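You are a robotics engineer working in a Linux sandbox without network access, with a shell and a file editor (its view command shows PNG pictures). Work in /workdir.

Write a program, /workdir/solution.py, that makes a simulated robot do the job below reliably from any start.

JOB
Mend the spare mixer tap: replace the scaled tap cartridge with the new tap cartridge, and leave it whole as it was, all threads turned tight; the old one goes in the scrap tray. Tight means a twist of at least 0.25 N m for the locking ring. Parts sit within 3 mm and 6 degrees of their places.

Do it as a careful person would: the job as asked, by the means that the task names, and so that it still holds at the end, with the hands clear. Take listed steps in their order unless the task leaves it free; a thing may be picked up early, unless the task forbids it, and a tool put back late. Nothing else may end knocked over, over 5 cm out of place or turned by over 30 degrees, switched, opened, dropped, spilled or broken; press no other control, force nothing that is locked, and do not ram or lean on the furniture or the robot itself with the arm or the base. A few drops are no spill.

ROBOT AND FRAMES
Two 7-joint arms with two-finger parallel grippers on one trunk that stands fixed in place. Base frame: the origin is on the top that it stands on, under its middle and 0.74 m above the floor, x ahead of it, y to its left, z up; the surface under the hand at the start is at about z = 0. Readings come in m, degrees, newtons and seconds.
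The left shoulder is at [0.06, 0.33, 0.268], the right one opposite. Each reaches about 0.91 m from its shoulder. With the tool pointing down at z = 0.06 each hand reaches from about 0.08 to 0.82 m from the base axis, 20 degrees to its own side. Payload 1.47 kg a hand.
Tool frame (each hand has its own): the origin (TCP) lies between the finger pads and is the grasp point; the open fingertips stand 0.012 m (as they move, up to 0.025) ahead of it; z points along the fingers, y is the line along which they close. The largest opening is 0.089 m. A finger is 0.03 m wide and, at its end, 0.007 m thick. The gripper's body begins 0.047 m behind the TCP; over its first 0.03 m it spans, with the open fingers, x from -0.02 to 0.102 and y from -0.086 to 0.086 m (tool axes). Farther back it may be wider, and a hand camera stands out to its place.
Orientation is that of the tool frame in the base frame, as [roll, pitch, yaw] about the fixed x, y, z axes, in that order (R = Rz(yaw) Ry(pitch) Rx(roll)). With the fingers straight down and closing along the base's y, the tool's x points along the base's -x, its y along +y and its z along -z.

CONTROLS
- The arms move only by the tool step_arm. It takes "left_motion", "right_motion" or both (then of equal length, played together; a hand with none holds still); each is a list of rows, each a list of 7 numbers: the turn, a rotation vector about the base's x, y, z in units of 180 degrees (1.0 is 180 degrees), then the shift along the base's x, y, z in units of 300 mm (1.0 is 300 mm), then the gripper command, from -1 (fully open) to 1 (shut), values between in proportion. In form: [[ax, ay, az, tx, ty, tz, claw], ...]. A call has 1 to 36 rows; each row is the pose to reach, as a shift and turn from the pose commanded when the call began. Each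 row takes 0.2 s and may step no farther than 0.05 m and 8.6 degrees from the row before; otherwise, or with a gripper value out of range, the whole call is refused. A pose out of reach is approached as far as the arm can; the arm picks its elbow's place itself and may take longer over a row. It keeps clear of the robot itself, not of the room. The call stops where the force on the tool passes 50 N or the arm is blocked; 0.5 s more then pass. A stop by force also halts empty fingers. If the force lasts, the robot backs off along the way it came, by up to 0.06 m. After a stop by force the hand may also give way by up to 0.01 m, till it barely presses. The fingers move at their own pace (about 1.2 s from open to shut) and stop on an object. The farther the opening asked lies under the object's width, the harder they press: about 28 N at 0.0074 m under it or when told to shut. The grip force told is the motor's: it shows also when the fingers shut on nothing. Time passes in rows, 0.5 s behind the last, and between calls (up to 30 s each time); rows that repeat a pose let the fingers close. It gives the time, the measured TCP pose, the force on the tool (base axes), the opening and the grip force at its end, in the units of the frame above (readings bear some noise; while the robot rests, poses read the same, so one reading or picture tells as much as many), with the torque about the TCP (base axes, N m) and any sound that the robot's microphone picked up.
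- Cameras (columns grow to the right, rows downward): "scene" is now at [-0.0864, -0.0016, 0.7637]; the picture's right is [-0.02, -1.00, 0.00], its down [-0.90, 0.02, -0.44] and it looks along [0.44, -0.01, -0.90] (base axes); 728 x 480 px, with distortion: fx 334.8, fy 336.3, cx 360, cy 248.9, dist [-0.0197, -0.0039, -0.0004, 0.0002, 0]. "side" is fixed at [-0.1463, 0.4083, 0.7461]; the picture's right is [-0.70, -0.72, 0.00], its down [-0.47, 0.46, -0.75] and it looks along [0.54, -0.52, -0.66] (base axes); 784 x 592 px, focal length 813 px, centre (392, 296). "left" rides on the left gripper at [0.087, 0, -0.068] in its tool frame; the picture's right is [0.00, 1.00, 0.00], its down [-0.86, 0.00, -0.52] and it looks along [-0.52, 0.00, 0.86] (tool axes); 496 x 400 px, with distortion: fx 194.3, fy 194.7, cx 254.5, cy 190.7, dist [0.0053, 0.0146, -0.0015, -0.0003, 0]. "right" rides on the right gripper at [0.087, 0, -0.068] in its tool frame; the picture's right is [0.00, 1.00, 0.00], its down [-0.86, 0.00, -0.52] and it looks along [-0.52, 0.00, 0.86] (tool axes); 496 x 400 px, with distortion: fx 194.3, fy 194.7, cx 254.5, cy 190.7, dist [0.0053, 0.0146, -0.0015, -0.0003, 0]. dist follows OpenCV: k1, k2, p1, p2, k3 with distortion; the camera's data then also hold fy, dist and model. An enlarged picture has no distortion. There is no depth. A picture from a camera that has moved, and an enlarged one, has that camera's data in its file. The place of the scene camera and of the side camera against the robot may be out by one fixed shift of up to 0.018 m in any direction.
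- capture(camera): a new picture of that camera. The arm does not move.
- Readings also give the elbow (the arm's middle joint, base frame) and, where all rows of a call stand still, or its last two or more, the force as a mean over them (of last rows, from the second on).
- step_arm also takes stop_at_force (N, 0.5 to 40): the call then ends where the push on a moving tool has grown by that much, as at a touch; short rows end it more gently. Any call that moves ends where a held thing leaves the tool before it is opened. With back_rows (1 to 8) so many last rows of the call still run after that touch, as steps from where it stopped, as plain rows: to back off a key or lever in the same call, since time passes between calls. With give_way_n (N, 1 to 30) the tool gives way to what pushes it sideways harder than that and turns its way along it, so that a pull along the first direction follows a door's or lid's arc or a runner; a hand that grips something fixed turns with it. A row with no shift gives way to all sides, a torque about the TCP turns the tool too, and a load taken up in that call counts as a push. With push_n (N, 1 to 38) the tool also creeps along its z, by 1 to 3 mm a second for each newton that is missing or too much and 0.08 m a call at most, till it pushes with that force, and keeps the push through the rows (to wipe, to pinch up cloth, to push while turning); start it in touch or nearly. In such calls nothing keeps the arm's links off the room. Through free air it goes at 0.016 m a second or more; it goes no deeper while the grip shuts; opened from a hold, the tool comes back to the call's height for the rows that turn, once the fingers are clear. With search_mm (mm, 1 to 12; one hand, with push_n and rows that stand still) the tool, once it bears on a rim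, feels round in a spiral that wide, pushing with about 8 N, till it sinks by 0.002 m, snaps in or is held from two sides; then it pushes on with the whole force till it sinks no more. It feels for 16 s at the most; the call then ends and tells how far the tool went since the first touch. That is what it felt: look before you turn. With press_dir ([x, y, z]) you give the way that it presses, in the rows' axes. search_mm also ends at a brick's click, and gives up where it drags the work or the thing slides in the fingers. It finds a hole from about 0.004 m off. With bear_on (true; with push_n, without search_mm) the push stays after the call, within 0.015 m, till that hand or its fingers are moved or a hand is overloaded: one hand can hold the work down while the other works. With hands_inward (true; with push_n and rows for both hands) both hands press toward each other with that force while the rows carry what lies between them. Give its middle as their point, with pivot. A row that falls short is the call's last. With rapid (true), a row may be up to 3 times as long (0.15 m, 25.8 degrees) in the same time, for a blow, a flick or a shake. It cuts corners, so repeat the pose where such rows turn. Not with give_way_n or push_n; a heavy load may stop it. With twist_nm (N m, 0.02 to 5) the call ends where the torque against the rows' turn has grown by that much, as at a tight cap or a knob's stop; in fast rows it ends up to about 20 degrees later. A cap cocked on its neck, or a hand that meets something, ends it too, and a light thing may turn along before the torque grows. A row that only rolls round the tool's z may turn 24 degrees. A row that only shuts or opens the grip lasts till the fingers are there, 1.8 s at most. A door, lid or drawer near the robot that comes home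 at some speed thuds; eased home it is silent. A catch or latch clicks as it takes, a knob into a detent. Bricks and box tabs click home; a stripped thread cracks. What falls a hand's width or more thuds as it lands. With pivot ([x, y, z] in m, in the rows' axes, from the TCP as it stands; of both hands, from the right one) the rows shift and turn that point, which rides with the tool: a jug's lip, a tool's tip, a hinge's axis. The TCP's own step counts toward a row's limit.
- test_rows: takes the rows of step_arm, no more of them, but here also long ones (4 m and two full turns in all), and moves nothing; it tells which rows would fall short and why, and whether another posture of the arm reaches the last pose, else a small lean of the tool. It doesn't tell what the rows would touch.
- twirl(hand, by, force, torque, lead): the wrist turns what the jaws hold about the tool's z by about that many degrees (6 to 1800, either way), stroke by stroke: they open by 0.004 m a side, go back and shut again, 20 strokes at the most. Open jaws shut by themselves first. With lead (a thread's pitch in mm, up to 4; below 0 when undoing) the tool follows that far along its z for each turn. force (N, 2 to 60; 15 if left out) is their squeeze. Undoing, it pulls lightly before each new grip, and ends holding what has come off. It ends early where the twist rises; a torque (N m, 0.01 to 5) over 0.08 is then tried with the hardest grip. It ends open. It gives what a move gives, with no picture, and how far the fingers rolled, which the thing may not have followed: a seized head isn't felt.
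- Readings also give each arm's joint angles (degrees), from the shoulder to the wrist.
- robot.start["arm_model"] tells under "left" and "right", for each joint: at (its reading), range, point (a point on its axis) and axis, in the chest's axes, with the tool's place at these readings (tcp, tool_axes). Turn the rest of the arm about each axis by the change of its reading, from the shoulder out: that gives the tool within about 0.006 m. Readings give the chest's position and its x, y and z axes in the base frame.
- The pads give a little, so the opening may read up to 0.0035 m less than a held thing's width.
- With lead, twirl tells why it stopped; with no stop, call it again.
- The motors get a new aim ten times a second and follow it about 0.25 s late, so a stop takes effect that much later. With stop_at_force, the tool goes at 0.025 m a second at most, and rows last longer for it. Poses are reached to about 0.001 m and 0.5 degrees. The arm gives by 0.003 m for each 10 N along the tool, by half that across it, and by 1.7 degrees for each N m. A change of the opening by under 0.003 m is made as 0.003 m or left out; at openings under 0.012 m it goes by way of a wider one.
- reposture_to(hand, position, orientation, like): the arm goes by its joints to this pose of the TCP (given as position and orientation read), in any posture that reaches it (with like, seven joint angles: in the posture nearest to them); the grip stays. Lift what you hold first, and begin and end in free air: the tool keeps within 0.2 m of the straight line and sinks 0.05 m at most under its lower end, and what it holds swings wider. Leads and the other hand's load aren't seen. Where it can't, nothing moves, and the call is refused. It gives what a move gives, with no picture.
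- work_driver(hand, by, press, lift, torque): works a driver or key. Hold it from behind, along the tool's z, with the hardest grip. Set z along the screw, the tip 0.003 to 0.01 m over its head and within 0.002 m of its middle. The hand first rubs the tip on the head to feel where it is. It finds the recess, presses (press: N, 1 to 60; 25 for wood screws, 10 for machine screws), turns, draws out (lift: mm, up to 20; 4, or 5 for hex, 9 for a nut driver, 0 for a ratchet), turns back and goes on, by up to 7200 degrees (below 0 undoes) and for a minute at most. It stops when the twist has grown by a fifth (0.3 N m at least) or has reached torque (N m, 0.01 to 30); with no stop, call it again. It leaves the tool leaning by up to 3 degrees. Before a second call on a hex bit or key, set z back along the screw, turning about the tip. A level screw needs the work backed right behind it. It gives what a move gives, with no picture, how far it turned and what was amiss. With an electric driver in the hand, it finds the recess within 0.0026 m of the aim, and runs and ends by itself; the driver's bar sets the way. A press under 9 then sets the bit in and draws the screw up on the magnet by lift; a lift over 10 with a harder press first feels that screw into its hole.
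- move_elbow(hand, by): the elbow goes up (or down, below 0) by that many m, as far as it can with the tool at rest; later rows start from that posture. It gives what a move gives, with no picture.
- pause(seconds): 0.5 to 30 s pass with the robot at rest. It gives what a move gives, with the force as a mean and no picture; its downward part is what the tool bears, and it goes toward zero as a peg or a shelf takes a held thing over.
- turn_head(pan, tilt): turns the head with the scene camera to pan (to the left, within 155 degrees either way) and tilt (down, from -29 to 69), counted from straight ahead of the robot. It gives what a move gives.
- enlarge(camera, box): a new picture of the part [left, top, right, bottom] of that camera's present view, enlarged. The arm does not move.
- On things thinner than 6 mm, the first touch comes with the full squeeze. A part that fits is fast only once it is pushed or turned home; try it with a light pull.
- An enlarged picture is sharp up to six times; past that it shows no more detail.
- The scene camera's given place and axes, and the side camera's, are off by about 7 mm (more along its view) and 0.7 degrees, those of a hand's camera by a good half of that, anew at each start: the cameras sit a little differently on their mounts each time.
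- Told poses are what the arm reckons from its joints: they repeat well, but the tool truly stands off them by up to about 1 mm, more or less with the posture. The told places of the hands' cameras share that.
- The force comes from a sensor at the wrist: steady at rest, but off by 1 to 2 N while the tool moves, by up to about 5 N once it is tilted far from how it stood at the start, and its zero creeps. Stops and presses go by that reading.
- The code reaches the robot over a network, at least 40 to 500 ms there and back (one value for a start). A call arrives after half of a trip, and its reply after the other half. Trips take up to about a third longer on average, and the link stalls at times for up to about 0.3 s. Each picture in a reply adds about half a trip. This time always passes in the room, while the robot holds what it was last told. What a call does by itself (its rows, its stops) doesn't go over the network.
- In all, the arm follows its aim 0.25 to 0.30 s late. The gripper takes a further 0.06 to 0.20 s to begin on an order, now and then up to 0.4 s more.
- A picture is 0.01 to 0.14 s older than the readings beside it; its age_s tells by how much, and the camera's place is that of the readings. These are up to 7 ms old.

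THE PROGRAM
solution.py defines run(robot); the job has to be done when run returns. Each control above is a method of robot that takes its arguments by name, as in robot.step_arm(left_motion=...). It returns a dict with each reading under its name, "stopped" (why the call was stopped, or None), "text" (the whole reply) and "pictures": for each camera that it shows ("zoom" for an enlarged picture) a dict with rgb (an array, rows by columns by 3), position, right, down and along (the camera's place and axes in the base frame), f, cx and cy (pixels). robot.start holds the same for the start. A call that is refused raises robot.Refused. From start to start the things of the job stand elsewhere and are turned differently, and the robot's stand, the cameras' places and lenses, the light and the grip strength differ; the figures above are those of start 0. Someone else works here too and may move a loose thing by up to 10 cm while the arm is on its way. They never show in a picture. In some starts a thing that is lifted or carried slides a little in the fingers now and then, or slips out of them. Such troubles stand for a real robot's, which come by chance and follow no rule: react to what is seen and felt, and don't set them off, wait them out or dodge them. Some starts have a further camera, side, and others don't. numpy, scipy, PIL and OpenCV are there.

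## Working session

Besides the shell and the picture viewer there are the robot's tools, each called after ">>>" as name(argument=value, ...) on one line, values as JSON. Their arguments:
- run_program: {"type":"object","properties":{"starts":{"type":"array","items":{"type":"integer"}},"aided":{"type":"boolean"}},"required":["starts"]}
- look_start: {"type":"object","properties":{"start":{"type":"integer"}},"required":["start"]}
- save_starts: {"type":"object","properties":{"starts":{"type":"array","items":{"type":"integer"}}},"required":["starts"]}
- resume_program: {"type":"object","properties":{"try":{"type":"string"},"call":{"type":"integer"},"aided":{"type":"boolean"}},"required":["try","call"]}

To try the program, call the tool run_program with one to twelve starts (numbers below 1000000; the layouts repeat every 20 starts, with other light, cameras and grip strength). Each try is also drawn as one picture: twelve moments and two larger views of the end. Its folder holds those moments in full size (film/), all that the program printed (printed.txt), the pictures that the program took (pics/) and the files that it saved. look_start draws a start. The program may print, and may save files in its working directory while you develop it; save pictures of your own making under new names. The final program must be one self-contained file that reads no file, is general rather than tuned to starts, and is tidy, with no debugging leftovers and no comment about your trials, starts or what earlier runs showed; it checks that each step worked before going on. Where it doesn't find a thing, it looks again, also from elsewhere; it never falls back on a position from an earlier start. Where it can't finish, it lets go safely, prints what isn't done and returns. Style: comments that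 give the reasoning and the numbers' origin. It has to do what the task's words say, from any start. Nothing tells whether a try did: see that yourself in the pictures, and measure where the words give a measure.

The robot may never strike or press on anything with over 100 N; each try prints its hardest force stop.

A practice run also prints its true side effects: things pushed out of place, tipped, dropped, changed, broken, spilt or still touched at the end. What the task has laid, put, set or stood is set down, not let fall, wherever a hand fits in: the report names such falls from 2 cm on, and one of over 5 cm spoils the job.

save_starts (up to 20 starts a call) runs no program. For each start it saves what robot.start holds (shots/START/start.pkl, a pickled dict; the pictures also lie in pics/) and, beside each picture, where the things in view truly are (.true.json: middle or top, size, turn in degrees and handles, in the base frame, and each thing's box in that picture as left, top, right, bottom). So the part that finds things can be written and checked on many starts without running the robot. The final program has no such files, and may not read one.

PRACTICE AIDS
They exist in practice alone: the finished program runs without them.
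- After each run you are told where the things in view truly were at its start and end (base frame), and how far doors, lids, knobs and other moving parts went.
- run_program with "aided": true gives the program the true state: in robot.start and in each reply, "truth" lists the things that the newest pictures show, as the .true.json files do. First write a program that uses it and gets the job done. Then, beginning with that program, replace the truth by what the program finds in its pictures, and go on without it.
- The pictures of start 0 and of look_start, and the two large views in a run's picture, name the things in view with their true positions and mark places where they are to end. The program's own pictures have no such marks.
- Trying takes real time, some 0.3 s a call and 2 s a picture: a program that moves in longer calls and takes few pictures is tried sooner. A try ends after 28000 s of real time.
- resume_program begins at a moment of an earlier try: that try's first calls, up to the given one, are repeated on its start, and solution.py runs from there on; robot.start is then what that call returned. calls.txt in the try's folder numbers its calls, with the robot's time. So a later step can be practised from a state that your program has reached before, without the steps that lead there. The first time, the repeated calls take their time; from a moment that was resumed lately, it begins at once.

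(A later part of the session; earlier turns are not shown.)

```bash
cd /workdir; for s in 1 3 4 5 8 10 11 12 13 14 17; do echo "== $s strokes $(grep -c ' screwed ' runs/020_start$s/log.txt) unscrew $(grep -c ' unscrewed .* l p' runs/020_start$s/log.txt) wiggles $(grep -c wiggle runs/020_start$s/log.txt) tug $(grep tug runs/020_start$s/log.txt | sed 's/tug \[.* \([-0-9.]*\) *\] \(.\{0,6\}\).*/\1\/\2/' | paste -sd' ') $(grep -A1 'PUSH ring' runs/020_start$s/log.txt | tail -n 1 | awk '{print $7,$8,$9}')"; grep "tight" runs/020_start$s/log.txt | sed 's/  tight [0-9]* //; s/\] [-0-9.]* (/]/; s/\.0, 0).*//; s/  */ /g' | paste -sd' '; done; grep -B2 -A3 wiggle runs/020_start*/log.txt | cut -c1-130 | head -40
```

```text
== 1 strokes 6 unscrew 7 wiggles 0 tug -6.2/0.0 -3.3/0.0006 -0.7/0.0017 132.0 0 [0.143,
[0.39 0.42 0.44]133 [0.45 0.42 0.05]133 [0.4 0.23 0.08]133 [0.35 0.27 0.02]133 [0.2 0. 0.13]132 [-0.04 0.13 -0.07]132 [0.56 0.12 0.38]132
== 3 strokes 6 unscrew 9 wiggles 4 tug -4.4/0.0 /0.0 -1.9/0.0009 -1.7/0.0008 -0.8/0.0015 -102.0 0 [0.143,
[ 0.16 0.05 -0.11]-83 [ 0.1 0.03 -0.06]-85 [-0.06 0.18 -0.21]-87 [0.27 0.29 0.37]-88 [ 0.2 0.42 -0.05]-90 [0.48 0.38 0.53]-92
== 4 strokes 6 unscrew 8 wiggles 1 tug -5.2/0.0 -3.2/0.0004 -1.2/0.0008 -0.6/0.0019 36.0 0 [0.143,
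[ 0.12 0.03 -0.13]43 [-0.07 0.12 0.19]41 [0.29 0.25 0.27]39 [0.51 0.38 0.05]37 [0.47 0.33 0.23]36 [0.72 0.64 0.5 ]34
== 5 strokes 6 unscrew 7 wiggles 8 tug -5.3/0.0 -3.5/0.0009 -1.2/0.0016 102.0 0 [0.143,
[ 0.15 0.1 -0.02]111 [0.2 0.15 0.03]110 [ 0.2 0.16 -0.13]108 [ 0. -0.06 -0.08]106 [0.22 0.42 0.29]105 [0.53 0.46 0.18]103 [0.73 0.65 0.44]101
== 8 strokes 6 unscrew 7 wiggles 0 tug -5.5/0.0 -3.4/0.0006 -1.3/0.0015 169.0 0 [0.143,
[-0.16 -0.17 0.18]176 [ 0.29 -0.02 -0.18]174 [ 0.05 -0.08 0.24]172 [0.27 0.19 0.2 ]170 [0.64 0.6 0.36]169
== 10 strokes 6 unscrew 7 wiggles 0 tug -4.3/0.0 -3.9/0.0007 -1.8/0.0012 150.0 0 [0.143,
[0.39 0.07 0.17]154 [ 0.42 0.29 -0.19]152 [0.43 0.08 0.33]150 [0.61 0.14 0.11]148 [0.51 0.15 0.12]147 [0.48 0.56 0.41]147
== 11 strokes 6 unscrew 7 wiggles 1 tug -6.3/0.0 -3.6/0.0002 -0.5/0.0018 135.0 0 [0.143,
[-0.1 0.15 -0.12]141 [ 0.29 0.26 -0.2 ]139 [0.03 0.34 0.16]137 [0.27 0.15 0.02]135 [0.65 0.35 0.53]134
== 12 strokes 6 unscrew 7 wiggles 0 tug -5.3/0.0 -4.7/0.0009 /0.0017 141.0 0 [0.143,
[0.19 0. 0.24]143 [0.49 0.29 0.11]141 [0.68 0.61 0.48]139
== 13 strokes 6 unscrew 6 wiggles 2 tug -4.7/0.0 /0.0017 -119.0 0 [0.143,
[0.56 0.57 0.48]-108
== 14 strokes 6 unscrew 7 wiggles 0 tug -5.6/0.0 -3.5/0.0005 -0.8/0.0016 -159.0 0 [0.143,
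[0.47 0.38 0.3 ]-158 [0.42 0.36 0. ]-161 [0.45 0.14 0.37]-162 [0.61 0.51 0.41]-163
== 17 strokes 6 unscrew 7 wiggles 1 tug -5.2/0.0 -0.9/0.0007 /0.0017 140.0 0 [0.143,
[0.19 0.15 0.11]147 [ 0.12 -0.02 -0.1 ]145 [0.37 0.15 0.22]143 [0.52 0.41 0.15]141 [0.67 0.14 0.4 ]139 [0.62 0.58 0.47]138
runs/020_start11/log.txt-  push 279 [0.1764 0.0844 0.175 ] [-0.3  0.7  0.9] 0 0.151
runs/020_start11/log.txt-  push 280 [0.1765 0.0844 0.1749] [-1.7  3.7  7.9] 0 0.151
runs/020_start11/log.txt:  wiggle [0.1766 0.0846 0.1719] [0.2 0.3 0.1]
runs/020_start11/log.txt-  push 284 [0.1765 0.0845 0.1701] [-0.1  0.1  0.1] 0 0.146
runs/020_start11/log.txt-  push 285 [0.1767 0.0846 0.1681] [0.  0.4 0.1] 0 0.144
runs/020_start11/log.txt-  push 286 [0.1765 0.0846 0.1668] [-3.5  4.8  5.6] 0 0.143
--
runs/020_start13/log.txt-  push 265 [0.2428 0.0319 0.181 ] [-1.4  1.7  5. ] 0 0.15
runs/020_start13/log.txt-  push 266 [0.2429 0.0322 0.1802] [-0.6  3.4  9.8] 0 0.149
runs/020_start13/log.txt:  wiggle [0.2422 0.0324 0.1755] [0.3 0.4 0. ]
runs/020_start13/log.txt-  push 270 [0.2421 0.0326 0.1736] [ 0.6 -0.4 -0.1] 0 0.142
runs/020_start13/log.txt-  push 271 [0.2425 0.0326 0.1732] [-1.1  1.6  4.8] 0 0.142
runs/020_start13/log.txt-  push 272 [0.2423 0.0327 0.1719] [-4.6  4.3 10.5] 0 0.143
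runs/020_start13/log.txt:  wiggle [0.2416 0.0321 0.1701] [-1.4  1.4  5.6]
runs/020_start13/log.txt-  push 276 [0.2417 0.0321 0.1701] [-2.   1.2  8.4] 0 0.143
runs/020_start13/log.txt-PUSH ring peak 10.5 []
runs/020_start13/log.txt-     truth locking ring [0.241, 0.032, 0.152] -119.0 0 [0.143, 0.161]
--
runs/020_start17/log.txt-  push 271 [ 0.2774 -0.0262  0.1758] [-0.4  0.8  1.2] 0 0.151
runs/020_start17/log.txt-  push 272 [ 0.2774 -0.0262  0.1758] [-2.5  3.3  7.3] 0 0.151
runs/020_start17/log.txt:  wiggle [ 0.2774 -0.0262  0.1727] [-0.3 -0.2 -0.2]
runs/020_start17/log.txt-  push 276 [ 0.277  -0.0264  0.1705] [-0.2  0.   0.1] 0 0.146
runs/020_start17/log.txt-  push 277 [ 0.2772 -0.0262  0.1688] [-0.2  0.4  0.3] 0 0.144
runs/020_start17/log.txt-  push 278 [ 0.2773 -0.0261  0.1677] [-1.4  2.2  3.5] 0 0.143
--
runs/020_start3/log.txt-  push 284 [0.3186 0.1803 0.1812] [-2.7  1.6  5. ] 0 0.152
runs/020_start3/log.txt-  push 285 [0.3186 0.1804 0.1808] [-5.   2.7 10.6] 0 0.151
runs/020_start3/log.txt:  wiggle [0.3178 0.1818 0.1753] [-1.3  3.3  0.2]
runs/020_start3/log.txt-  push 289 [0.3179 0.1816 0.1739] [-0.6  0.7  0.2] 0 0.144
runs/020_start3/log.txt-  push 290 [0.318  0.1818 0.1717] [0.4 2.1 3.1] 0 0.143
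runs/020_start3/log.txt-  push 291 [0.3181 0.1818 0.1716] [-2.6  2.5  8.4] 0 0.143
runs/020_start3/log.txt:  wiggle [0.3183 0.181  0.1706] [-0.2 -1.3  5.2]
runs/020_start3/log.txt-  push 295 [0.3183 0.181  0.1706] [-1.4  1.9  6. ] 0 0.143
runs/020_start3/log.txt:  wiggle [0.3183 0.181  0.1706] [-2.1  0.2  7.8]
runs/020_start3/log.txt-  push 299 [0.3183 0.181  0.1707] [-2.4  2.   8.2] 0 0.143
runs/020_start3/log.txt:  wiggle [0.318  0.1807 0.1688] [-1.4 -1.1  5.2]
runs/020_start3/log.txt-  push 303 [0.318  0.1807 0.1688] [ 0.9 -0.8  7.1] 0 0.143
runs/020_start3/log.txt-PUSH ring peak 10.6 []
runs/020_start3/log.txt-     truth locking ring [0.318, 0.181, 0.152] -102.0 0 [0.143, 0.161]
--
```

```bash
cd /workdir && ls && ls dev dev/v1 && cat dev/v1/mech.py
```

```text
dev
pics
runs
shots
solution.py
start0
dev:
data.py
holdgeo.py
kin.py
lib0.py
mont.py
ov.py
prof.py
v1

dev/v1:
mech.py
import numpy as np, cv2, pickle
from scipy.spatial.transform import Rotation
LOG=open('log.txt','w')
def log(*a): print(*a,file=LOG,flush=True)
UP=np.array([0,0,1.0])
SHOULDER={'left':np.array([0.06,0.33]),'right':np.array([0.06,-0.33])}
class Failed(Exception): pass
def wrap(a): return (a+180)%360-180
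def heading(az): return np.array([np.cos(np.radians(az)),np.sin(np.radians(az)),0])
def bearing(v): return float(np.degrees(np.arctan2(v[1],v[0])))
def turn(axis,deg): return Rotation.from_rotvec(np.radians(deg)*np.asarray(axis,float)).as_matrix()
def down(az): return np.column_stack([heading(az),heading(az-90),-UP])
def at(xy,z): return np.array([xy[0],xy[1],z])
class Rig:
    def __init__(s,robot):
        s.robot=robot; s.now=robot.start; s.heard=[]; s.truth={}; s.n=0; s.shots=[]
        s.left=Hand(s,'left'); s.right=Hand(s,'right'); s.note(robot.start)
    def note(s,r):
        for t in r.get('truth') or []:
            if 'centre' in t: s.truth[t['name']]=t
    def call(s,name,**k):
        r=getattr(s.robot,name)(**k); s.n+=1
        if 'left_position' in r: s.now=r
        s.note(r)
        ex=[l[:110] for l in r['text'].split('\n') if not l.startswith(('left_','right_','time_s','chest','head','left joints','right joints')) and 'of its own' not in l and 'stops so far' not in l and l!='taken']
        if ex: log('   #',s.n,name,ex)
        s.heard+=[l for l in r['text'].split('\n') if l.startswith('heard')]
        return r
    def show(s,tag,hs=('left',),q=False):
        r=s.now
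        for h in hs:
            log(f"{s.n} {tag} t={r['time_s']} {h[0]} p={r[h+'_position']} o={r[h+'_orientation']} F={r[h+'_contact_force']} T={r[h+'_wrist_torque']} gap={r[h+'_finger_gap']} gf={r[h+'_finger_force']}"+(f" q={np.round(r[h+'_joint angles']).astype(int).tolist()}" if q else ''))
    def T(s,*names):
        for n in names or s.truth:
            t=s.truth.get(n)
            if t: log('     truth',n,t['centre'],t['yaw'],t['tilt'],t['foot_top_z'])
    def keep(s,tag,pic):
        i=len(s.shots); c={k:v for k,v in pic.items() if k!='rgb'}
        c.update(tag=tag,file=f'k{i:03d}_{tag}.png',pos=s.left.pos,rot=s.left.rot,gap=s.left.gap,truth=dict(s.truth),call=s.n)
        cv2.imwrite(c['file'],pic['rgb'][:,:,::-1]); s.shots.append(c); pickle.dump(s.shots,open('shots.pkl','wb'))
    def shot(s,cam,tag):
        pic=s.call('capture',camera=cam)['pictures'][cam]; s.keep(tag,pic); return pic
    def zoom(s,p,size,tag):
        c=s.robot.start['pictures']['left']; R=s.left.rot
        d=R.T@(np.array(p)-s.left.pos)-[0.087,0,-0.068]; z=d@[-0.5185,0,0.855]
        u=c['cx']+c['f']*d[1]/z; v=c['cy']+c['f']*(d@[-0.855,0,-0.5185])/z; h=max(c['f']*size/2/z,34); w=h*1.24
        box=[int(max(0,u-w)),int(max(0,v-h)),int(min(496,u+w)),int(min(400,v+h))]
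        pic=s.call('enlarge',camera='left',box=box)['pictures']['zoom']; s.keep(tag,pic); return pic
class Hand:
    def __init__(s,rig,name): s.rig=rig; s.name=name; s.aim_gap=s.gap if s.read('finger_force')<5 else 0
    def read(s,k): return s.rig.now[f'{s.name}_{k}']
    pos=property(lambda s:np.array(s.read('position')))
    rot=property(lambda s:Rotation.from_euler('xyz',s.read('orientation'),degrees=True).as_matrix())
    force=property(lambda s:np.array(s.read('contact_force')))
    torque=property(lambda s:np.array(s.read('wrist_torque')))
    gap=property(lambda s:s.read('finger_gap'))
    def by(s,shift=(0,0,0),spin=(0,0,0),gap=None,step=0.035,rate=8,rest=0,**stops):
        if gap is not None: s.aim_gap=gap
        claw=float(np.clip(1-2*s.aim_gap/0.089,-1,1))
        n=max(1,int(np.ceil(max(np.linalg.norm(shift)/step,np.linalg.norm(spin)/rate))))
        end=np.r_[np.array(spin)/180,np.array(shift)/0.3]
        rows=[[*map(float,end*min(k,n)/n),claw] for k in range(1,n+rest+1)]
        return s.rig.call('step_arm',**{s.name+'_motion':rows},**stops)['stopped']
    def to(s,pos,rot,**k):
        return s.by(pos-s.pos,Rotation.from_matrix(rot@s.rot.T).as_rotvec(degrees=True),**k)
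    def settle(s,pos,rot):
        for _ in range(3):
            if np.linalg.norm(pos-s.pos)<0.0004 and Rotation.from_matrix(rot@s.rot.T).magnitude()<0.006: break
            s.to(pos,rot,rest=1)
    def fly(s,pos,az,j7=None,**k):
        side=1 if s.name=='left' else -1
        arm=lambda p:bearing(p[:2]-SHOULDER[s.name])
        guess=arm(s.pos)+side*s.read('joint angles')[6]
        a0=guess+wrap(bearing(s.rot[:,0])-guess); a1=arm(pos)+wrap(az-arm(pos)); p0=s.pos
        n=int(abs(a1-a0)//170)+1
        for i in range(1,n+1):
            if s.to(p0+(pos-p0)*i/n,down(a0+(a1-a0)*i/n),**k): raise Failed('stopped in flight')
WIDTH={'handle':0.0435,'dome':0.0548,'ring':0.0476,'old':0.024,'new':0.024}
SEAT={'handle':0.166,'dome':0.134,'ring':0.137,'old':0.112,'new':0.112}
GRIP={'handle':0.026,'dome':0.0255,'ring':0.0245,'old':0.065,'new':0.065}
HEIGHT={'handle':0.031,'dome':0.028,'ring':0.018,'old':0.076,'new':0.076}
NAME={'handle':'tap handle','dome':'dome cover','ring':'locking ring','old':'scaled tap cartridge','new':'new tap cartridge','tap':'spare mixer tap'}
SAFE=0.25
class Job:
    def __init__(s,robot):
        s.rig=Rig(robot); s.L=s.rig.left; s.R=s.rig.right; s.slots={}
    def where(s,n):
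        t=s.rig.truth[NAME[n]]; c=np.array(t['centre'])
        if n=='handle': c=c-0.0335*heading(t['yaw'])
        if n=='tap': c=c-0.0297*heading(t['yaw'])
        return at(c,t['foot_top_z'][0]),t['yaw'],t['tilt']
    def watch(s,n,tag):
        t=s.rig.truth.get(NAME[n])
        if t is None: return
        p,y,tl=s.where(n); q=s.L.rot.T@(p-s.L.pos)
        log(f'   inhand {n} {tag} n={s.rig.n} t={s.rig.now["time_s"]} at {np.round(q*1000,1)} tilt {tl} yaw {wrap(y-bearing(s.L.rot[:,0])):.0f} gap {s.L.gap}')
    def held(s,n,tag):
        s.watch(n,tag)
        if abs(s.L.gap-WIDTH[n])>0.004:
            s.rig.call('pause',seconds=2); s.rig.shot('scene','lost'); s.rig.shot('left','lost'); s.rig.T(); raise Failed(f'LOST {n} {tag}')
    def park(s):
        for h,y in ((s.L,0.45),(s.R,-0.45)):
            p=at([0.33,y],0.36); h.fly(p,bearing(p[:2]-SHOULDER[h.name])+(-110 if h is s.L else 110),gap=0.089)
        s.rig.show('parked',('left','right'),True)
    def plan_slots(s):
        T=s.rig.truth; pts=[]
        tr=T['parts tray']; lf=T['leaflet']; taken=[(s.where('new')[0][:2],0.095),(s.axis,0.16)]
        g=np.stack(np.meshgrid(np.arange(0.15,0.55,0.005),np.arange(0.1,0.52,0.005)),-1).reshape(-1,2)
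        loc=lambda t:np.abs((g-t['centre'][:2])@np.column_stack([heading(t['yaw'])[:2],heading(t['yaw']+90)[:2]]))
        e=loc(tr).max(1); l=loc(lf)-[0.21,0.097]; r=np.linalg.norm(g-SHOULDER['left'],axis=1)
        ok=((e<0.058)|(e>0.145))&(l.max(1)>0.07)&(r>0.265)
        for n in ('ring','dome','handle'):
            k=ok.copy()
            for p,d in taken: k&=np.linalg.norm(g-p,axis=1)>d+(0.0 if n!='handle' else 0.01)
            cost=np.linalg.norm(g-s.axis,axis=1)+0.1*(e>0.1)+1e3*~k; i=cost.argmin()
            if cost[i]>10: raise Failed('no slot')
            s.slots[n]=(g[i],0.004 if e[i]<0.1 else 0.0); taken.append((g[i],0.095))
        log('slots',s.slots)
    def hold(s):
        u=heading(s.az); sp=u*np.cos(0.21)+UP*np.sin(0.21); h=s.R; RR=('right',)
        h.fly(at([0.36,-0.2],0.36),s.az+10 if s.az<-65 else -70)
        for tilt,side in ([(46,-35),(46,-25)] if s.az>-65 else [])+[(46,26),(46,35),(45,45),(42,60),(39,60)]:
            R=turn(-sp,side)@turn(heading(s.az+90),tilt)@down(s.az)
            p=at(s.axis,0.087)+u*0.066-R[:,2]*0.008; pre=p-R[:,2]*0.05
            out=u*0.35+heading(s.az+90)*np.sign(side)*max(0,abs(side)-28)/55+UP
            way=[pre+out*0.16,pre+out*0.08,pre,p,p-UP*0.008]
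            rv=Rotation.from_matrix(R@h.rot.T).as_rotvec(degrees=True)/180
            r=s.rig.call('test_rows',right_motion=[[*map(float,rv),*map(float,(q-h.pos)/0.3),0.0] for q in way])
            if 'every row is in reach' in r['text']: break
        log('HOLD',tilt,side); s.way=way
        h.to(way[0],R,gap=0.045); s.rig.show('tilted',RR,True)
        if h.to(pre,R,step=0.025): raise Failed('hold low')
        s.rig.show('low',RR,True); s.R0=h.force
        if h.to(p,R,step=0.005,stop_at_force=6): raise Failed('hold in')
        h.settle(p,R); s.rig.show('at',RR,True); s.R0=h.force
        h.by(gap=0); s.rig.show('grip',RR,True); s.rig.T('spare mixer tap')
        if abs(h.gap-0.0228)>0.004: raise Failed('hold gap')
    def bear(s,want):
        h=s.R
        for _ in range(6):
            e=h.force-s.R0-UP*want
            if abs(e[2])<3.5 and np.hypot(*e[:2])<5: break
            h.by(np.clip(e,-12,12)*[0.00013,0.00013,0.00028],rest=2)
        s.rig.show('bear',('right',)); s.rig.T('spare mixer tap')
    def unhold(s):
        s.bear(0); h=s.R; h.by(gap=0.045); h.to(s.way[2],h.rot,step=0.02); s.rig.show('unhold',('right',))
        h.to(s.way[0],h.rot); h.to(at([0.33,-0.45],0.36),down(-70)); s.rig.T('spare mixer tap')
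    def take(s,n,az,seated=False):
        L=s.L; p,y,_=s.where(n); p0=p.copy(); g=p+UP*GRIP[n]; R=down(az)
        L.fly(at(g,max(SAFE,g[2]+0.065)),az,gap=min(WIDTH[n]+0.026,0.089))
        L.to(g+UP*0.065,R); s.rig.shot('left',n+'_wide'); s.rig.zoom(p+UP*HEIGHT[n]/2,0.11,n+'_look')
        p,y,tl=s.where(n)
        if np.linalg.norm(p-p0)>0.003:
            log('MOVED',n,p0,p,y,tl); s.rig.T()
            if seated: raise Failed('tap moved')
            L.to(at(L.pos,SAFE),R); return s.take(n,y if n=='handle' else az)
        if seated: p=at(s.axis,SEAT[n])
        g=p+UP*GRIP[n]; L.settle(g+UP*0.065,R)
        if L.to(g,R,step=0.005,stop_at_force=6): s.rig.show('bump'); raise Failed('bump '+n)
        L.settle(g,R); s.L0=L.force; s.rig.show('around '+n,q=True)
        L.by(gap=0); s.rig.show('grip '+n); s.held(n,'grip')
        s.rig.zoom(L.pos+UP*(HEIGHT[n]/2-GRIP[n]),0.11,n+'_grip')
    def nudge(s,dz,**k):
        f=s.L.force-s.L0
        s.L.by([*np.clip(f[:2],-8,8)*0.00014,dz],rest=2,**k); return s.L.force-s.L0
    def pull(s,n,way):
        L=s.L; z0=L.pos[2]; s.rig.heard=[]; s.bear(22); peak=0
        for i in range(60):
            f=s.nudge(0.002 if L.pos[2]-z0<0.002 else 0.004); peak=max(peak,-f[2])
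            log('  pull',s.rig.n,np.round(L.pos,4),np.round(f,1),np.round(s.R.force-s.R0,1),s.where('tap')[2],s.where(n)[0][2])
            if L.pos[2]-z0>way and f[2]>-2.5: break
        log('PULL',n,'peak',round(peak,1),s.rig.heard); s.held(n,'pulled')
    def put(s,n,xy,z,az):
        L=s.L; L.to(at(L.pos,SAFE),L.rot,step=0.012); s.held(n,'up')
        s.rig.zoom(L.pos+UP*(HEIGHT[n]/2-GRIP[n]),0.11,n+'_held')
        if n=='old': s.unhold()
        L.fly(at(xy,SAFE),az); s.held(n,'over'); L.to(at(xy,z+GRIP[n]+0.014),down(az),step=0.03); s.held(n,'low')
        L.by(-UP*0.024,step=0.002,stop_at_force=3); s.rig.show('down',q=True); s.held(n,'down')
        L.by(gap=WIDTH[n]+0.018); L.by(UP*0.065,step=0.02); s.rig.zoom(at(xy,z+HEIGHT[n]/2),0.11,n+'_put'); s.rig.T(NAME[n]); L.to(at(L.pos,SAFE),L.rot)
    def slot_az(s,xy): return bearing(xy-SHOULDER['left'])
    def regrip(s,spin,z,az):
        L=s.L; d=(at(s.axis,z)-L.pos)/0.3; op=1-2*0.06/0.089; n=int(np.ceil(abs(spin)/20))
        rows=[[0,0,0,0,0,0,op]]+[[0,0,spin/180*k/n,0,0,0,op] for k in range(1,n+1)]
        rows+=[[0,0,spin/180,*map(float,d),op]]*2
        s.rig.call('step_arm',left_motion=rows); L.aim_gap=0.06
        L.to(at(s.axis,z),down(az),rest=1); s.L0=L.force; s.T0=L.torque[2]; L.by(gap=0)
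    def unscrew(s):
        L=s.L; s.bear(8); a0=s.ring_az-120
        for i in range(9):
            z=L.pos[2]
            if (L.by(UP*0.001,UP*240) if i==0 else L.by(spin=UP*240,rate=16)): raise Failed('unscrew stopped')
            s.rig.show('unscrewed',q=True); s.rig.show('unscrewed',('right',)); s.watch('ring','stroke')
            if i>=4:
                f0=L.force; z=L.pos[2]; L.by(UP*0.002,rest=2); log('tug',L.force-f0,L.pos[2]-z)
                if L.pos[2]-z>0.0012 and (L.force-f0)[2]>-2.8: return
                L.by(-UP*0.002)
            s.regrip(-240,SEAT['ring']+GRIP['ring']+0.001*min(i+1,6),a0)
        raise Failed('ring stays')
    def bring(s,n,az):
        L=s.L; L.to(at(L.pos,SAFE),L.rot,step=0.02); s.held(n,'up')
        g=at(s.axis,SAFE); L.fly(g,az); s.held(n,'over')
        s.rig.shot('left',n+'_over_wide'); s.rig.zoom(at(s.axis,0.13),0.13,n+'_over_tap'); s.rig.zoom(L.pos+UP*(HEIGHT[n]/2-GRIP[n]),0.11,n+'_over_held')
        p,y,_=s.where('tap')
        if np.linalg.norm(p[:2]-s.axis)>0.002: log('TAP MOVED',p,y); s.axis=p[:2]; s.az=y; g=at(s.axis,SAFE)
        q=s.where(n)[0]-L.pos
        if np.hypot(*q[:2])>0.0015: log('SLID',q); g-=q*[1,1,0]
        L.settle(g,down(az)); s.g=g
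    def lower(s,n,z_touch,z_end,most):
        L=s.L; L.to(at(s.g,z_touch+0.004),L.rot,step=0.005,stop_at_force=4); L.by(rest=2); s.L0=L.force; s.rig.heard=[]; peak=0
        for i in range(70):
            f=s.nudge(-0.002 if i<6 or L.pos[2]<z_end+0.005 else -0.003); peak=max(peak,f[2])
            log('  push',s.rig.n,np.round(L.pos,4),np.round(f,1),s.where('tap')[2],s.where(n)[0][2])
            if n=='ring' and f[2]>most and L.pos[2]>z_end+0.003 and i<30:
                L.by(spin=UP*15); L.by(spin=-UP*15); log('  wiggle',L.pos,L.force-s.L0); s.nudge(0.001); continue
            if f[2]>most or L.pos[2]<z_end-0.003: break
        log('PUSH',n,'peak',round(peak,1),s.rig.heard); s.rig.T(NAME[n])
    def ease(s):
        for _ in range(5):
            f=s.L.force-s.L0
            if np.linalg.norm(f)<4: break
            s.L.by(np.clip(f,-15,15)*[0.00014,0.00014,0.0003],rest=2)
    def screw(s):
        L=s.L; a0=s.ring_az+120; T0=L.torque[2]
        for i in range(9):
            st=L.by(-UP*0.001,-UP*240,twist_nm=0.2); s.rig.show('screwed',q=True); s.rig.T('locking ring')
            if st: break
            s.regrip(240,SEAT['ring']+GRIP['ring']+0.001*max(5-i,0),a0); T0=s.T0
        for i in range(7):
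            L.by(spin=-UP*2.5,rest=2); T=[L.torque[2]]
            for k in range(2): s.rig.call('pause',seconds=0.5); T.append(L.torque[2])
            log('  tight',s.rig.n,np.round(np.array(T)-T0,2),round(bearing(L.rot[:,0]),1),s.where('ring')[1:],s.where('tap')[1])
            if np.mean(T)-T0>0.45: break
    def leave(s,n):
        s.ease(); s.L.by(gap=WIDTH[n]+0.02); s.L.by(UP*0.065,step=0.02); s.rig.zoom(at(s.axis,SEAT[n]+HEIGHT[n]/2),0.11,n+'_fitted'); s.rig.T(NAME[n],NAME['tap'])
    def press(s,n,gap):
        L=s.L; top=SEAT[n]+HEIGHT[n]+0.0246; L.by(gap=gap); R=down(bearing(L.rot[:,0])); L.to(at(s.axis,top+0.03),R); L.settle(at(s.axis,top+0.03),R); s.L0=L.force
        L.by(-UP*0.036,step=0.003,stop_at_force=3); s.rig.show('touch',q=True); s.rig.heard=[]
        for i in range(16):
            f=s.nudge(-0.0015); log('  press',s.rig.n,np.round(L.pos,4),np.round(f,1),L.gap,s.where('tap')[2],s.where(n)[0][2])
            if f[2]>38 or s.rig.heard: break
        log('PRESS',n,round(f[2],1),s.rig.heard); s.ease(); L.to(at(s.axis,SAFE),R); s.rig.T(NAME[n])
    def run(s):
        g=s.rig; L=s.L
        s.park(); g.shot('scene','parked'); g.T()
        p,s.az,_=s.where('tap'); s.axis=p[:2]
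        base=bearing(s.axis-SHOULDER['left'])
        for da,z in ((-130,0.33),(-130,0.235),(-45,0.27),(45,0.33),(130,0.27)):
            L.fly(at(s.axis,z),base+da); L.by(rest=2)
            if da==-130 and z>0.3: g.shot('left','calib_wide')
            g.zoom(at(s.axis,0.197),0.075,'calib')
        p,az,_=s.where('tap')
        if np.linalg.norm(p[:2]-s.axis)>0.002: log('TAP MOVED',p,az); s.axis=p[:2]; s.az=az
        s.plan_slots(); s.ring_az=base
        L.fly(at(s.axis+[0.03,0.2],0.33),base); s.hold()
        s.take('handle',s.az,True); s.pull('handle',0.004); xy,z=s.slots['handle']
        s.put('handle',xy,z,100)
        s.take('dome',s.az+110,True); s.pull('dome',0.004); xy,z=s.slots['dome']; s.put('dome',xy,z,-90)
        s.take('ring',s.ring_az-120,True); s.unscrew(); xy,z=s.slots['ring']; s.put('ring',xy,z,-90)
        s.take('old',s.az+110,True); s.pull('old',0.038)
        s.put('old',np.array(g.truth['scrap tray']['centre'][:2]),0.004,-30)
        s.take('new',-120); s.bring('new',s.az+110); s.lower('new',0.148+GRIP['new'],SEAT['new']+GRIP['new'],36); s.leave('new')
        s.take('ring',-90); s.bring('ring',s.ring_az+120); s.lower('ring',0.171+GRIP['ring'],SEAT['ring']+0.006+GRIP['ring'],5); s.screw(); s.leave('ring')
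        s.take('dome',-90); s.bring('dome',s.az+110); s.lower('dome',0.156+GRIP['dome'],SEAT['dome']+GRIP['dome'],14); snap=list(g.heard); s.leave('dome')
        if not snap: s.press('dome',0.030)
        s.take('handle',s.where('handle')[1]); s.bring('handle',s.az); s.lower('handle',0.188+GRIP['handle'],SEAT['handle']+GRIP['handle'],22); snap=list(g.heard); s.leave('handle')
        if not snap: s.press('handle',0.014)
        s.park(); g.shot('scene','end'); g.T(); log('DONE')
def run(robot):
    j=Job(robot)
    try: j.run()
    except Failed as e:
        log('FAILED',e); j.rig.show('fail',('left','right'),True); j.rig.T(); print('FAILED',e)
```

```bash
cd /workdir && for f in dev/data.py dev/holdgeo.py dev/kin.py dev/mont.py dev/ov.py; do echo "=== $f"; cat $f; done
```

```text
=== dev/data.py
import pickle,cv2,numpy as np,glob,os
from scipy.spatial.transform import Rotation as Rot
from scipy.optimize import least_squares
def shots(run):
    S=pickle.load(open(f'/workdir/runs/{run}/shots.pkl','rb'))
    for c in S: c['path']=f'/workdir/runs/{run}/'+c['file']
    return S
def img(c):
    if 'rgb' not in c: c['rgb']=cv2.imread(c['path'])[:,:,::-1].copy()
    return c['rgb']
def cam(c,x=np.zeros(6)):
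    R=c['rot']; D=R@Rot.from_rotvec(x[3:]).as_matrix()@R.T
    return c['position']+R@x[:3], D@np.column_stack([c['right'],c['down'],c['along']])
def proj(c,P,x=np.zeros(6)):
    o,A=cam(c,x); q=(np.asarray(P)-o)@A
    return np.stack([c['cx']+c['f']*q[...,0]/q[...,2],c['cy']+c.get('fy',c['f'])*q[...,1]/q[...,2]],-1)
def dots(c):
    im=cv2.GaussianBlur(img(c).astype(np.float32),(0,0),1.5)+8; L=np.log(im); out=[]
    s=c['f']*0.002/np.linalg.norm(c['position']-[*c['pos'][:2],0.197])
    for m in (L[...,0]-L[...,1]-0.7*np.abs(L[...,1]-L[...,2]),L[...,2]-L[...,0]):
        d=cv2.GaussianBlur(m,(0,0),s*0.6)-cv2.GaussianBlur(m,(0,0),s*1.6)
        H,W=d.shape; yy,xx=np.mgrid[:H,:W]; e=proj(c,[*c['pos'][:2],0.197]); d[np.hypot(xx-e[0],yy-e[1])>s*8]=-9
        v,u=np.unravel_index(d.argmax(),d.shape); r=np.hypot(xx-u,yy-v)
        a,b=np.median(im[r<s*0.4],0),np.median(im[(r>s*1.7)&(r<s*2.1)],0)
        w=np.clip(((im-b)@(a-b)/((a-b)@(a-b))-0.3)/0.4,0,1)*(r<s*1.7)
        out.append([(w*xx).sum()/w.sum(),(w*yy).sum()/w.sum()])
    return np.array(out)
def calib(S,verbose=False):
    C=[c for c in S if c['tag']=='calib']; D=[dots(c) for c in C]; a=C[0]['pos'][:2]
    def f(v):
        P=np.array([[*v[6:8],0.197],[*v[8:10],0.197]])
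        return np.r_[np.concatenate([((proj(c,P,v[:6])-d)/c['f']*0.17/0.0001).ravel() for c,d in zip(C,D)]),v[:3]/0.004,v[3:6]/0.007]
    r=least_squares(f,np.r_[np.zeros(6),a,a],x_scale=0.001)
    if verbose: print('dp',np.round(r.x[:3]*1000,1),'dr',np.round(np.degrees(r.x[3:6]),2),'res mm',np.round(np.sqrt(np.mean(r.fun[:-6]**2))*0.1,3),'sep',round(np.linalg.norm(r.x[6:8]-r.x[8:10]),4),'ax',np.round((r.x[6:8]+r.x[8:10])/2,4),'yaw',round(np.degrees(np.arctan2(*(r.x[8:10]-r.x[6:8])[::-1]))-90,1),C[0]['truth']['dome cover']['centre'],C[0]['truth']['dome cover']['yaw'])
    return r.x[:6],(r.x[6:8]+r.x[8:10])/2,np.degrees(np.arctan2(*(r.x[8:10]-r.x[6:8])[::-1]))-90
RUNS=['018_start0','018_start7']+[f'020_start{i}' for i in (1,3,4,5,6,8,10,11,12,13,14,17)]
if __name__=='__main__':
    for run in RUNS: print(run,end=' '); calib(shots(run),True)
    print({k:v for k,v in shots(run)[3].items() if k!='truth'}); print([c['tag'] for c in shots(run)])
=== dev/holdgeo.py
import pickle,numpy as np,sys
sys.path.insert(0,'dev')
from kin import *
from scipy.spatial import cKDTree
st=pickle.load(open('shots/0/start.pkl','rb'))
A=Arm(st,'right')
p,R,pts,axs=A.fk(A.at)
print(np.round((pts-p)@R,3)); print(np.round(axs@R,2))
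for j4 in (140,150,160,165,170,175,180):
    q=A.at.copy(); q[3]=j4; p,R,pts,axs=A.fk(q); w=p-R[:,2]*0.3
    print(j4, [round(float(np.linalg.norm(pts[k]-[0.06,-0.33,0.268])),3) for k in (4,5,6)])
def box(x,y,z,d=0.005):
    g=[np.linspace(a,b,max(2,int(abs(b-a)/d)+1)) for a,b in (x,y,z)]
    return np.stack(np.meshgrid(*g),-1).reshape(-1,3)
def grip(gap):
    P=[]
    for s in (1,-1):
        P+=[box((-.015,.015),(s*gap/2,s*(gap/2+.012)),(-.02,.023)),box((-.018,.018),(s*gap/2,s*(gap/2+.03)),(-.04,-.02)),box((-.02,.02),(0,s*(.052+gap*.39)),(-.085,-.04))]
    P+=[box((-.035,.035),(-.049,.049),(-.16,-.085)),box((-.02,.035),(-.049,.049),(-.085,-.047)),box((0,.107),(-.02,.02),(-.097,-.063)),box((-.054,-.03),(-.016,.016),(-.115,-.078)),box((-.045,.045),(-.045,.045),(-.3,-.16),0.01)]
    return np.vstack(P)
hd=lambda az:np.array([np.cos(np.radians(az)),np.sin(np.radians(az)),0])
def pose(ax,az,tilt,side,r=0.066):
    u=hd(az); sp=u*np.cos(0.21)+np.array([0,0,np.sin(0.21)])
    S=Rot.from_rotvec(-sp*np.radians(side)).as_matrix(); R=S@lean(az,tilt)
    g=np.array([ax[0],ax[1],0.087+(r-0.066)*0.213])+u*r
    return g-R[:,2]*0.008,R,S@(np.array([0,0,np.cos(0.21)])-u*np.sin(0.21))
lever=cKDTree(np.vstack([box((0,.089),(-.01,.01),(.183,.197),0.003),box((-.027,.027),(-.027,.027),(.11,.197))]))
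left=[]
for a in range(0,360,15): left.append(grip(0.075)@down(a).T+[0,0,0.16])
left=cKDTree(np.vstack(left))
ax=[]
for i in range(20):
    T=truth(i); t=T['spare mixer tap']; y=t['yaw']; ax.append((np.array(t['centre'][:2])-0.03*hd(y)[:2],y,T['leaflet']))
if __name__=='__main__':
  for tilt in (35,40,46):
    for side in (20,30,40,50):
        p,R,n=pose([0,0],0,tilt,side); G=grip(0.0228)@R.T+p; Go=grip(0.05)@R.T+p
        cl=min(lever.query(Go+n*d)[0].min() for d in (0,0.02,0.04,0.06,0.1))
        W=[];Lf=[]
        for a,y,lf in ax:
            p,R,n=pose(a,y,tilt,side); W.append(np.linalg.norm(p-R[:,2]*0.30-[0.06,-0.33,0.268]))
            g=grip(0.05)@R.T+p+n*0.05; c=np.array(lf['centre']); u=hd(lf['yaw']); v=hd(lf['yaw']+90)
            L=np.array([[c[0],c[1],0]+u*s+v*(-0.096+0.17*t)+[0,0,0.265*t] for s in np.linspace(-.21,.21,43) for t in np.linspace(0,1,30)])
            Lf.append(cKDTree(L).query(g)[0].min())
        print(tilt,side,'lever',round(cl,3),'left',round(left.query(G)[0].min(),3),'zmin',round(Go[:,2].min(),3),'wrist',np.round(sorted(W)[:5],3),'leaf',np.round(sorted(Lf)[:3],3))
=== dev/kin.py
import numpy as np, pickle, json
from scipy.spatial.transform import Rotation as Rot
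from scipy.optimize import least_squares
def down(az):
    c,s=np.cos(np.radians(az)),np.sin(np.radians(az))
    return np.array([[c,s,0],[s,-c,0],[0,0,-1.]])
def lean(az,t):
    return Rot.from_rotvec(np.radians(t)*np.array([-np.sin(np.radians(az)),np.cos(np.radians(az)),0])).as_matrix()@down(az)
def rot(a,t):
    K=np.array([[0,-a[2],a[1]],[a[2],0,-a[0]],[-a[1],a[0],0]]); return np.eye(3)+np.sin(t)*K+(1-np.cos(t))*K@K
class Arm:
    def __init__(s,st,h):
        m=st['arm_model'][h]; o=np.array(st['chest position'])
        s.at=np.array(m['at']); s.lim=np.array(m['range']); s.pt=np.array(m['point'])+o; s.ax=np.array(m['axis']); s.ax/=np.linalg.norm(s.ax,axis=1)[:,None]
        s.tcp=np.array(m['tcp'])+o; s.R=np.array(m['tool_axes']).T
    def fk(s,q):
        R=np.eye(3); t=np.zeros(3); pts=[]; axs=[]
        for p,a,d in zip(s.pt,s.ax,np.radians(q-s.at)):
            pts.append(R@p+t); axs.append(R@a)
            Q=rot(a,d); t=t+R@(p-Q@p); R=R@Q
        return R@s.tcp+t,R@s.R,np.array(pts),np.array(axs)
    def ik(s,p,R,q0,w=1e-4):
        def f(q):
            a,B,_,_=s.fk(q); return np.r_[(a-p)*10,Rot.from_matrix(B@R.T).as_rotvec()*3,w*(q-q0)]
        r=least_squares(f,np.clip(q0,s.lim[:,0]+1,s.lim[:,1]-1),bounds=(s.lim[:,0],s.lim[:,1]),max_nfev=60)
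        return r.x,np.linalg.norm(r.fun[:6])
def truth(i):
    T={}
    import glob
    for f in glob.glob(f'/workdir/shots/{i}/pics/*.true.json'):
        for t in json.load(open(f))['things']:
            if 'centre' in t: T[t['name']]=t
    return T
=== dev/mont.py
import cv2,numpy as np,sys,glob
def mont(fs,out,cols=3,w=500,h=None):
    ims=[cv2.imread(f) if isinstance(f,str) else f for f in fs]
    h=h or int(max(i.shape[0]*w/i.shape[1] for i in ims))
    cells=[]
    for f,i in zip(fs,ims):
        k=min(w/i.shape[1],h/i.shape[0]); i=cv2.resize(i,None,fx=k,fy=k,interpolation=cv2.INTER_AREA if k<1 else cv2.INTER_CUBIC)
        o=np.zeros((h,w,3),np.uint8); o[:i.shape[0],:i.shape[1]]=i[:h,:w]
        if isinstance(f,str): cv2.putText(o,'/'.join(f.split('/')[-3::2])[:-4],(3,14),0,0.45,(0,255,255),1)
        cells.append(o)
    while len(cells)%cols: cells.append(np.zeros_like(cells[0]))
    cv2.imwrite(out,np.vstack([np.hstack(cells[i:i+cols]) for i in range(0,len(cells),cols)]))
if __name__=='__main__':
    mont(sys.argv[3:],'/workdir/pics/a.png',int(sys.argv[1]),int(sys.argv[2]))
=== dev/ov.py
import cv2,json,numpy as np
def load(f):
    c=json.load(open(f[:-4]+'.json')); c={k:(np.array(v) if isinstance(v,list) else v) for k,v in c.items()}
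    c['bgr']=cv2.imread(f); c['rgb']=c['bgr'][:,:,::-1].copy(); return c
def proj(c,P):
    d=np.atleast_2d(P)-c['position']; z=d@c['along']
    return np.stack([c['cx']+c['f']*(d@c['right'])/z,c['cy']+c.get('fy',c['f'])*(d@c['down'])/z],-1)
def line(im,c,P,col,k=1):
    q=np.int32(proj(c,np.array(P))*16*k); cv2.polylines(im,[q],False,col,1,cv2.LINE_AA,4)
```

```bash
cd /workdir && ls runs/020_start1 | head -80 && python3 dev/mont.py 3 660 runs/020_start{1,3,4,5,6,8,10,11,12}/k000_parked.png
```

```text
calls.txt
film
film.png
k000_parked.png
k001_calib_wide.png
k002_calib.png
k003_calib.png
k004_calib.png
k005_calib.png
k006_calib.png
k007_handle_wide.png
k008_handle_look.png
k009_handle_grip.png
k010_handle_held.png
k011_handle_put.png
k012_dome_wide.png
k013_dome_look.png
k014_dome_grip.png
k015_dome_held.png
k016_dome_put.png
k017_ring_wide.png
k018_ring_look.png
k019_ring_grip.png
k020_ring_held.png
k021_ring_put.png
k022_old_wide.png
k023_old_look.png
k024_old_grip.png
k025_old_held.png
k026_old_put.png
k027_new_wide.png
k028_new_look.png
k029_new_grip.png
k030_new_over_wide.png
k031_new_over_tap.png
k032_new_over_held.png
k033_new_fitted.png
k034_ring_wide.png
k035_ring_look.png
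k036_ring_grip.png
k037_ring_over_wide.png
k038_ring_over_tap.png
k039_ring_over_held.png
k040_ring_fitted.png
k041_dome_wide.png
k042_dome_look.png
k043_dome_grip.png
k044_dome_over_wide.png
k045_dome_over_tap.png
k046_dome_over_held.png
k047_dome_fitted.png
k048_handle_wide.png
k049_handle_look.png
k050_handle_grip.png
k051_handle_over_wide.png
k052_handle_over_tap.png
k053_handle_over_held.png
k054_handle_fitted.png
k055_end.png
log.txt
pics
printed.txt
shots.pkl
solution.py
```

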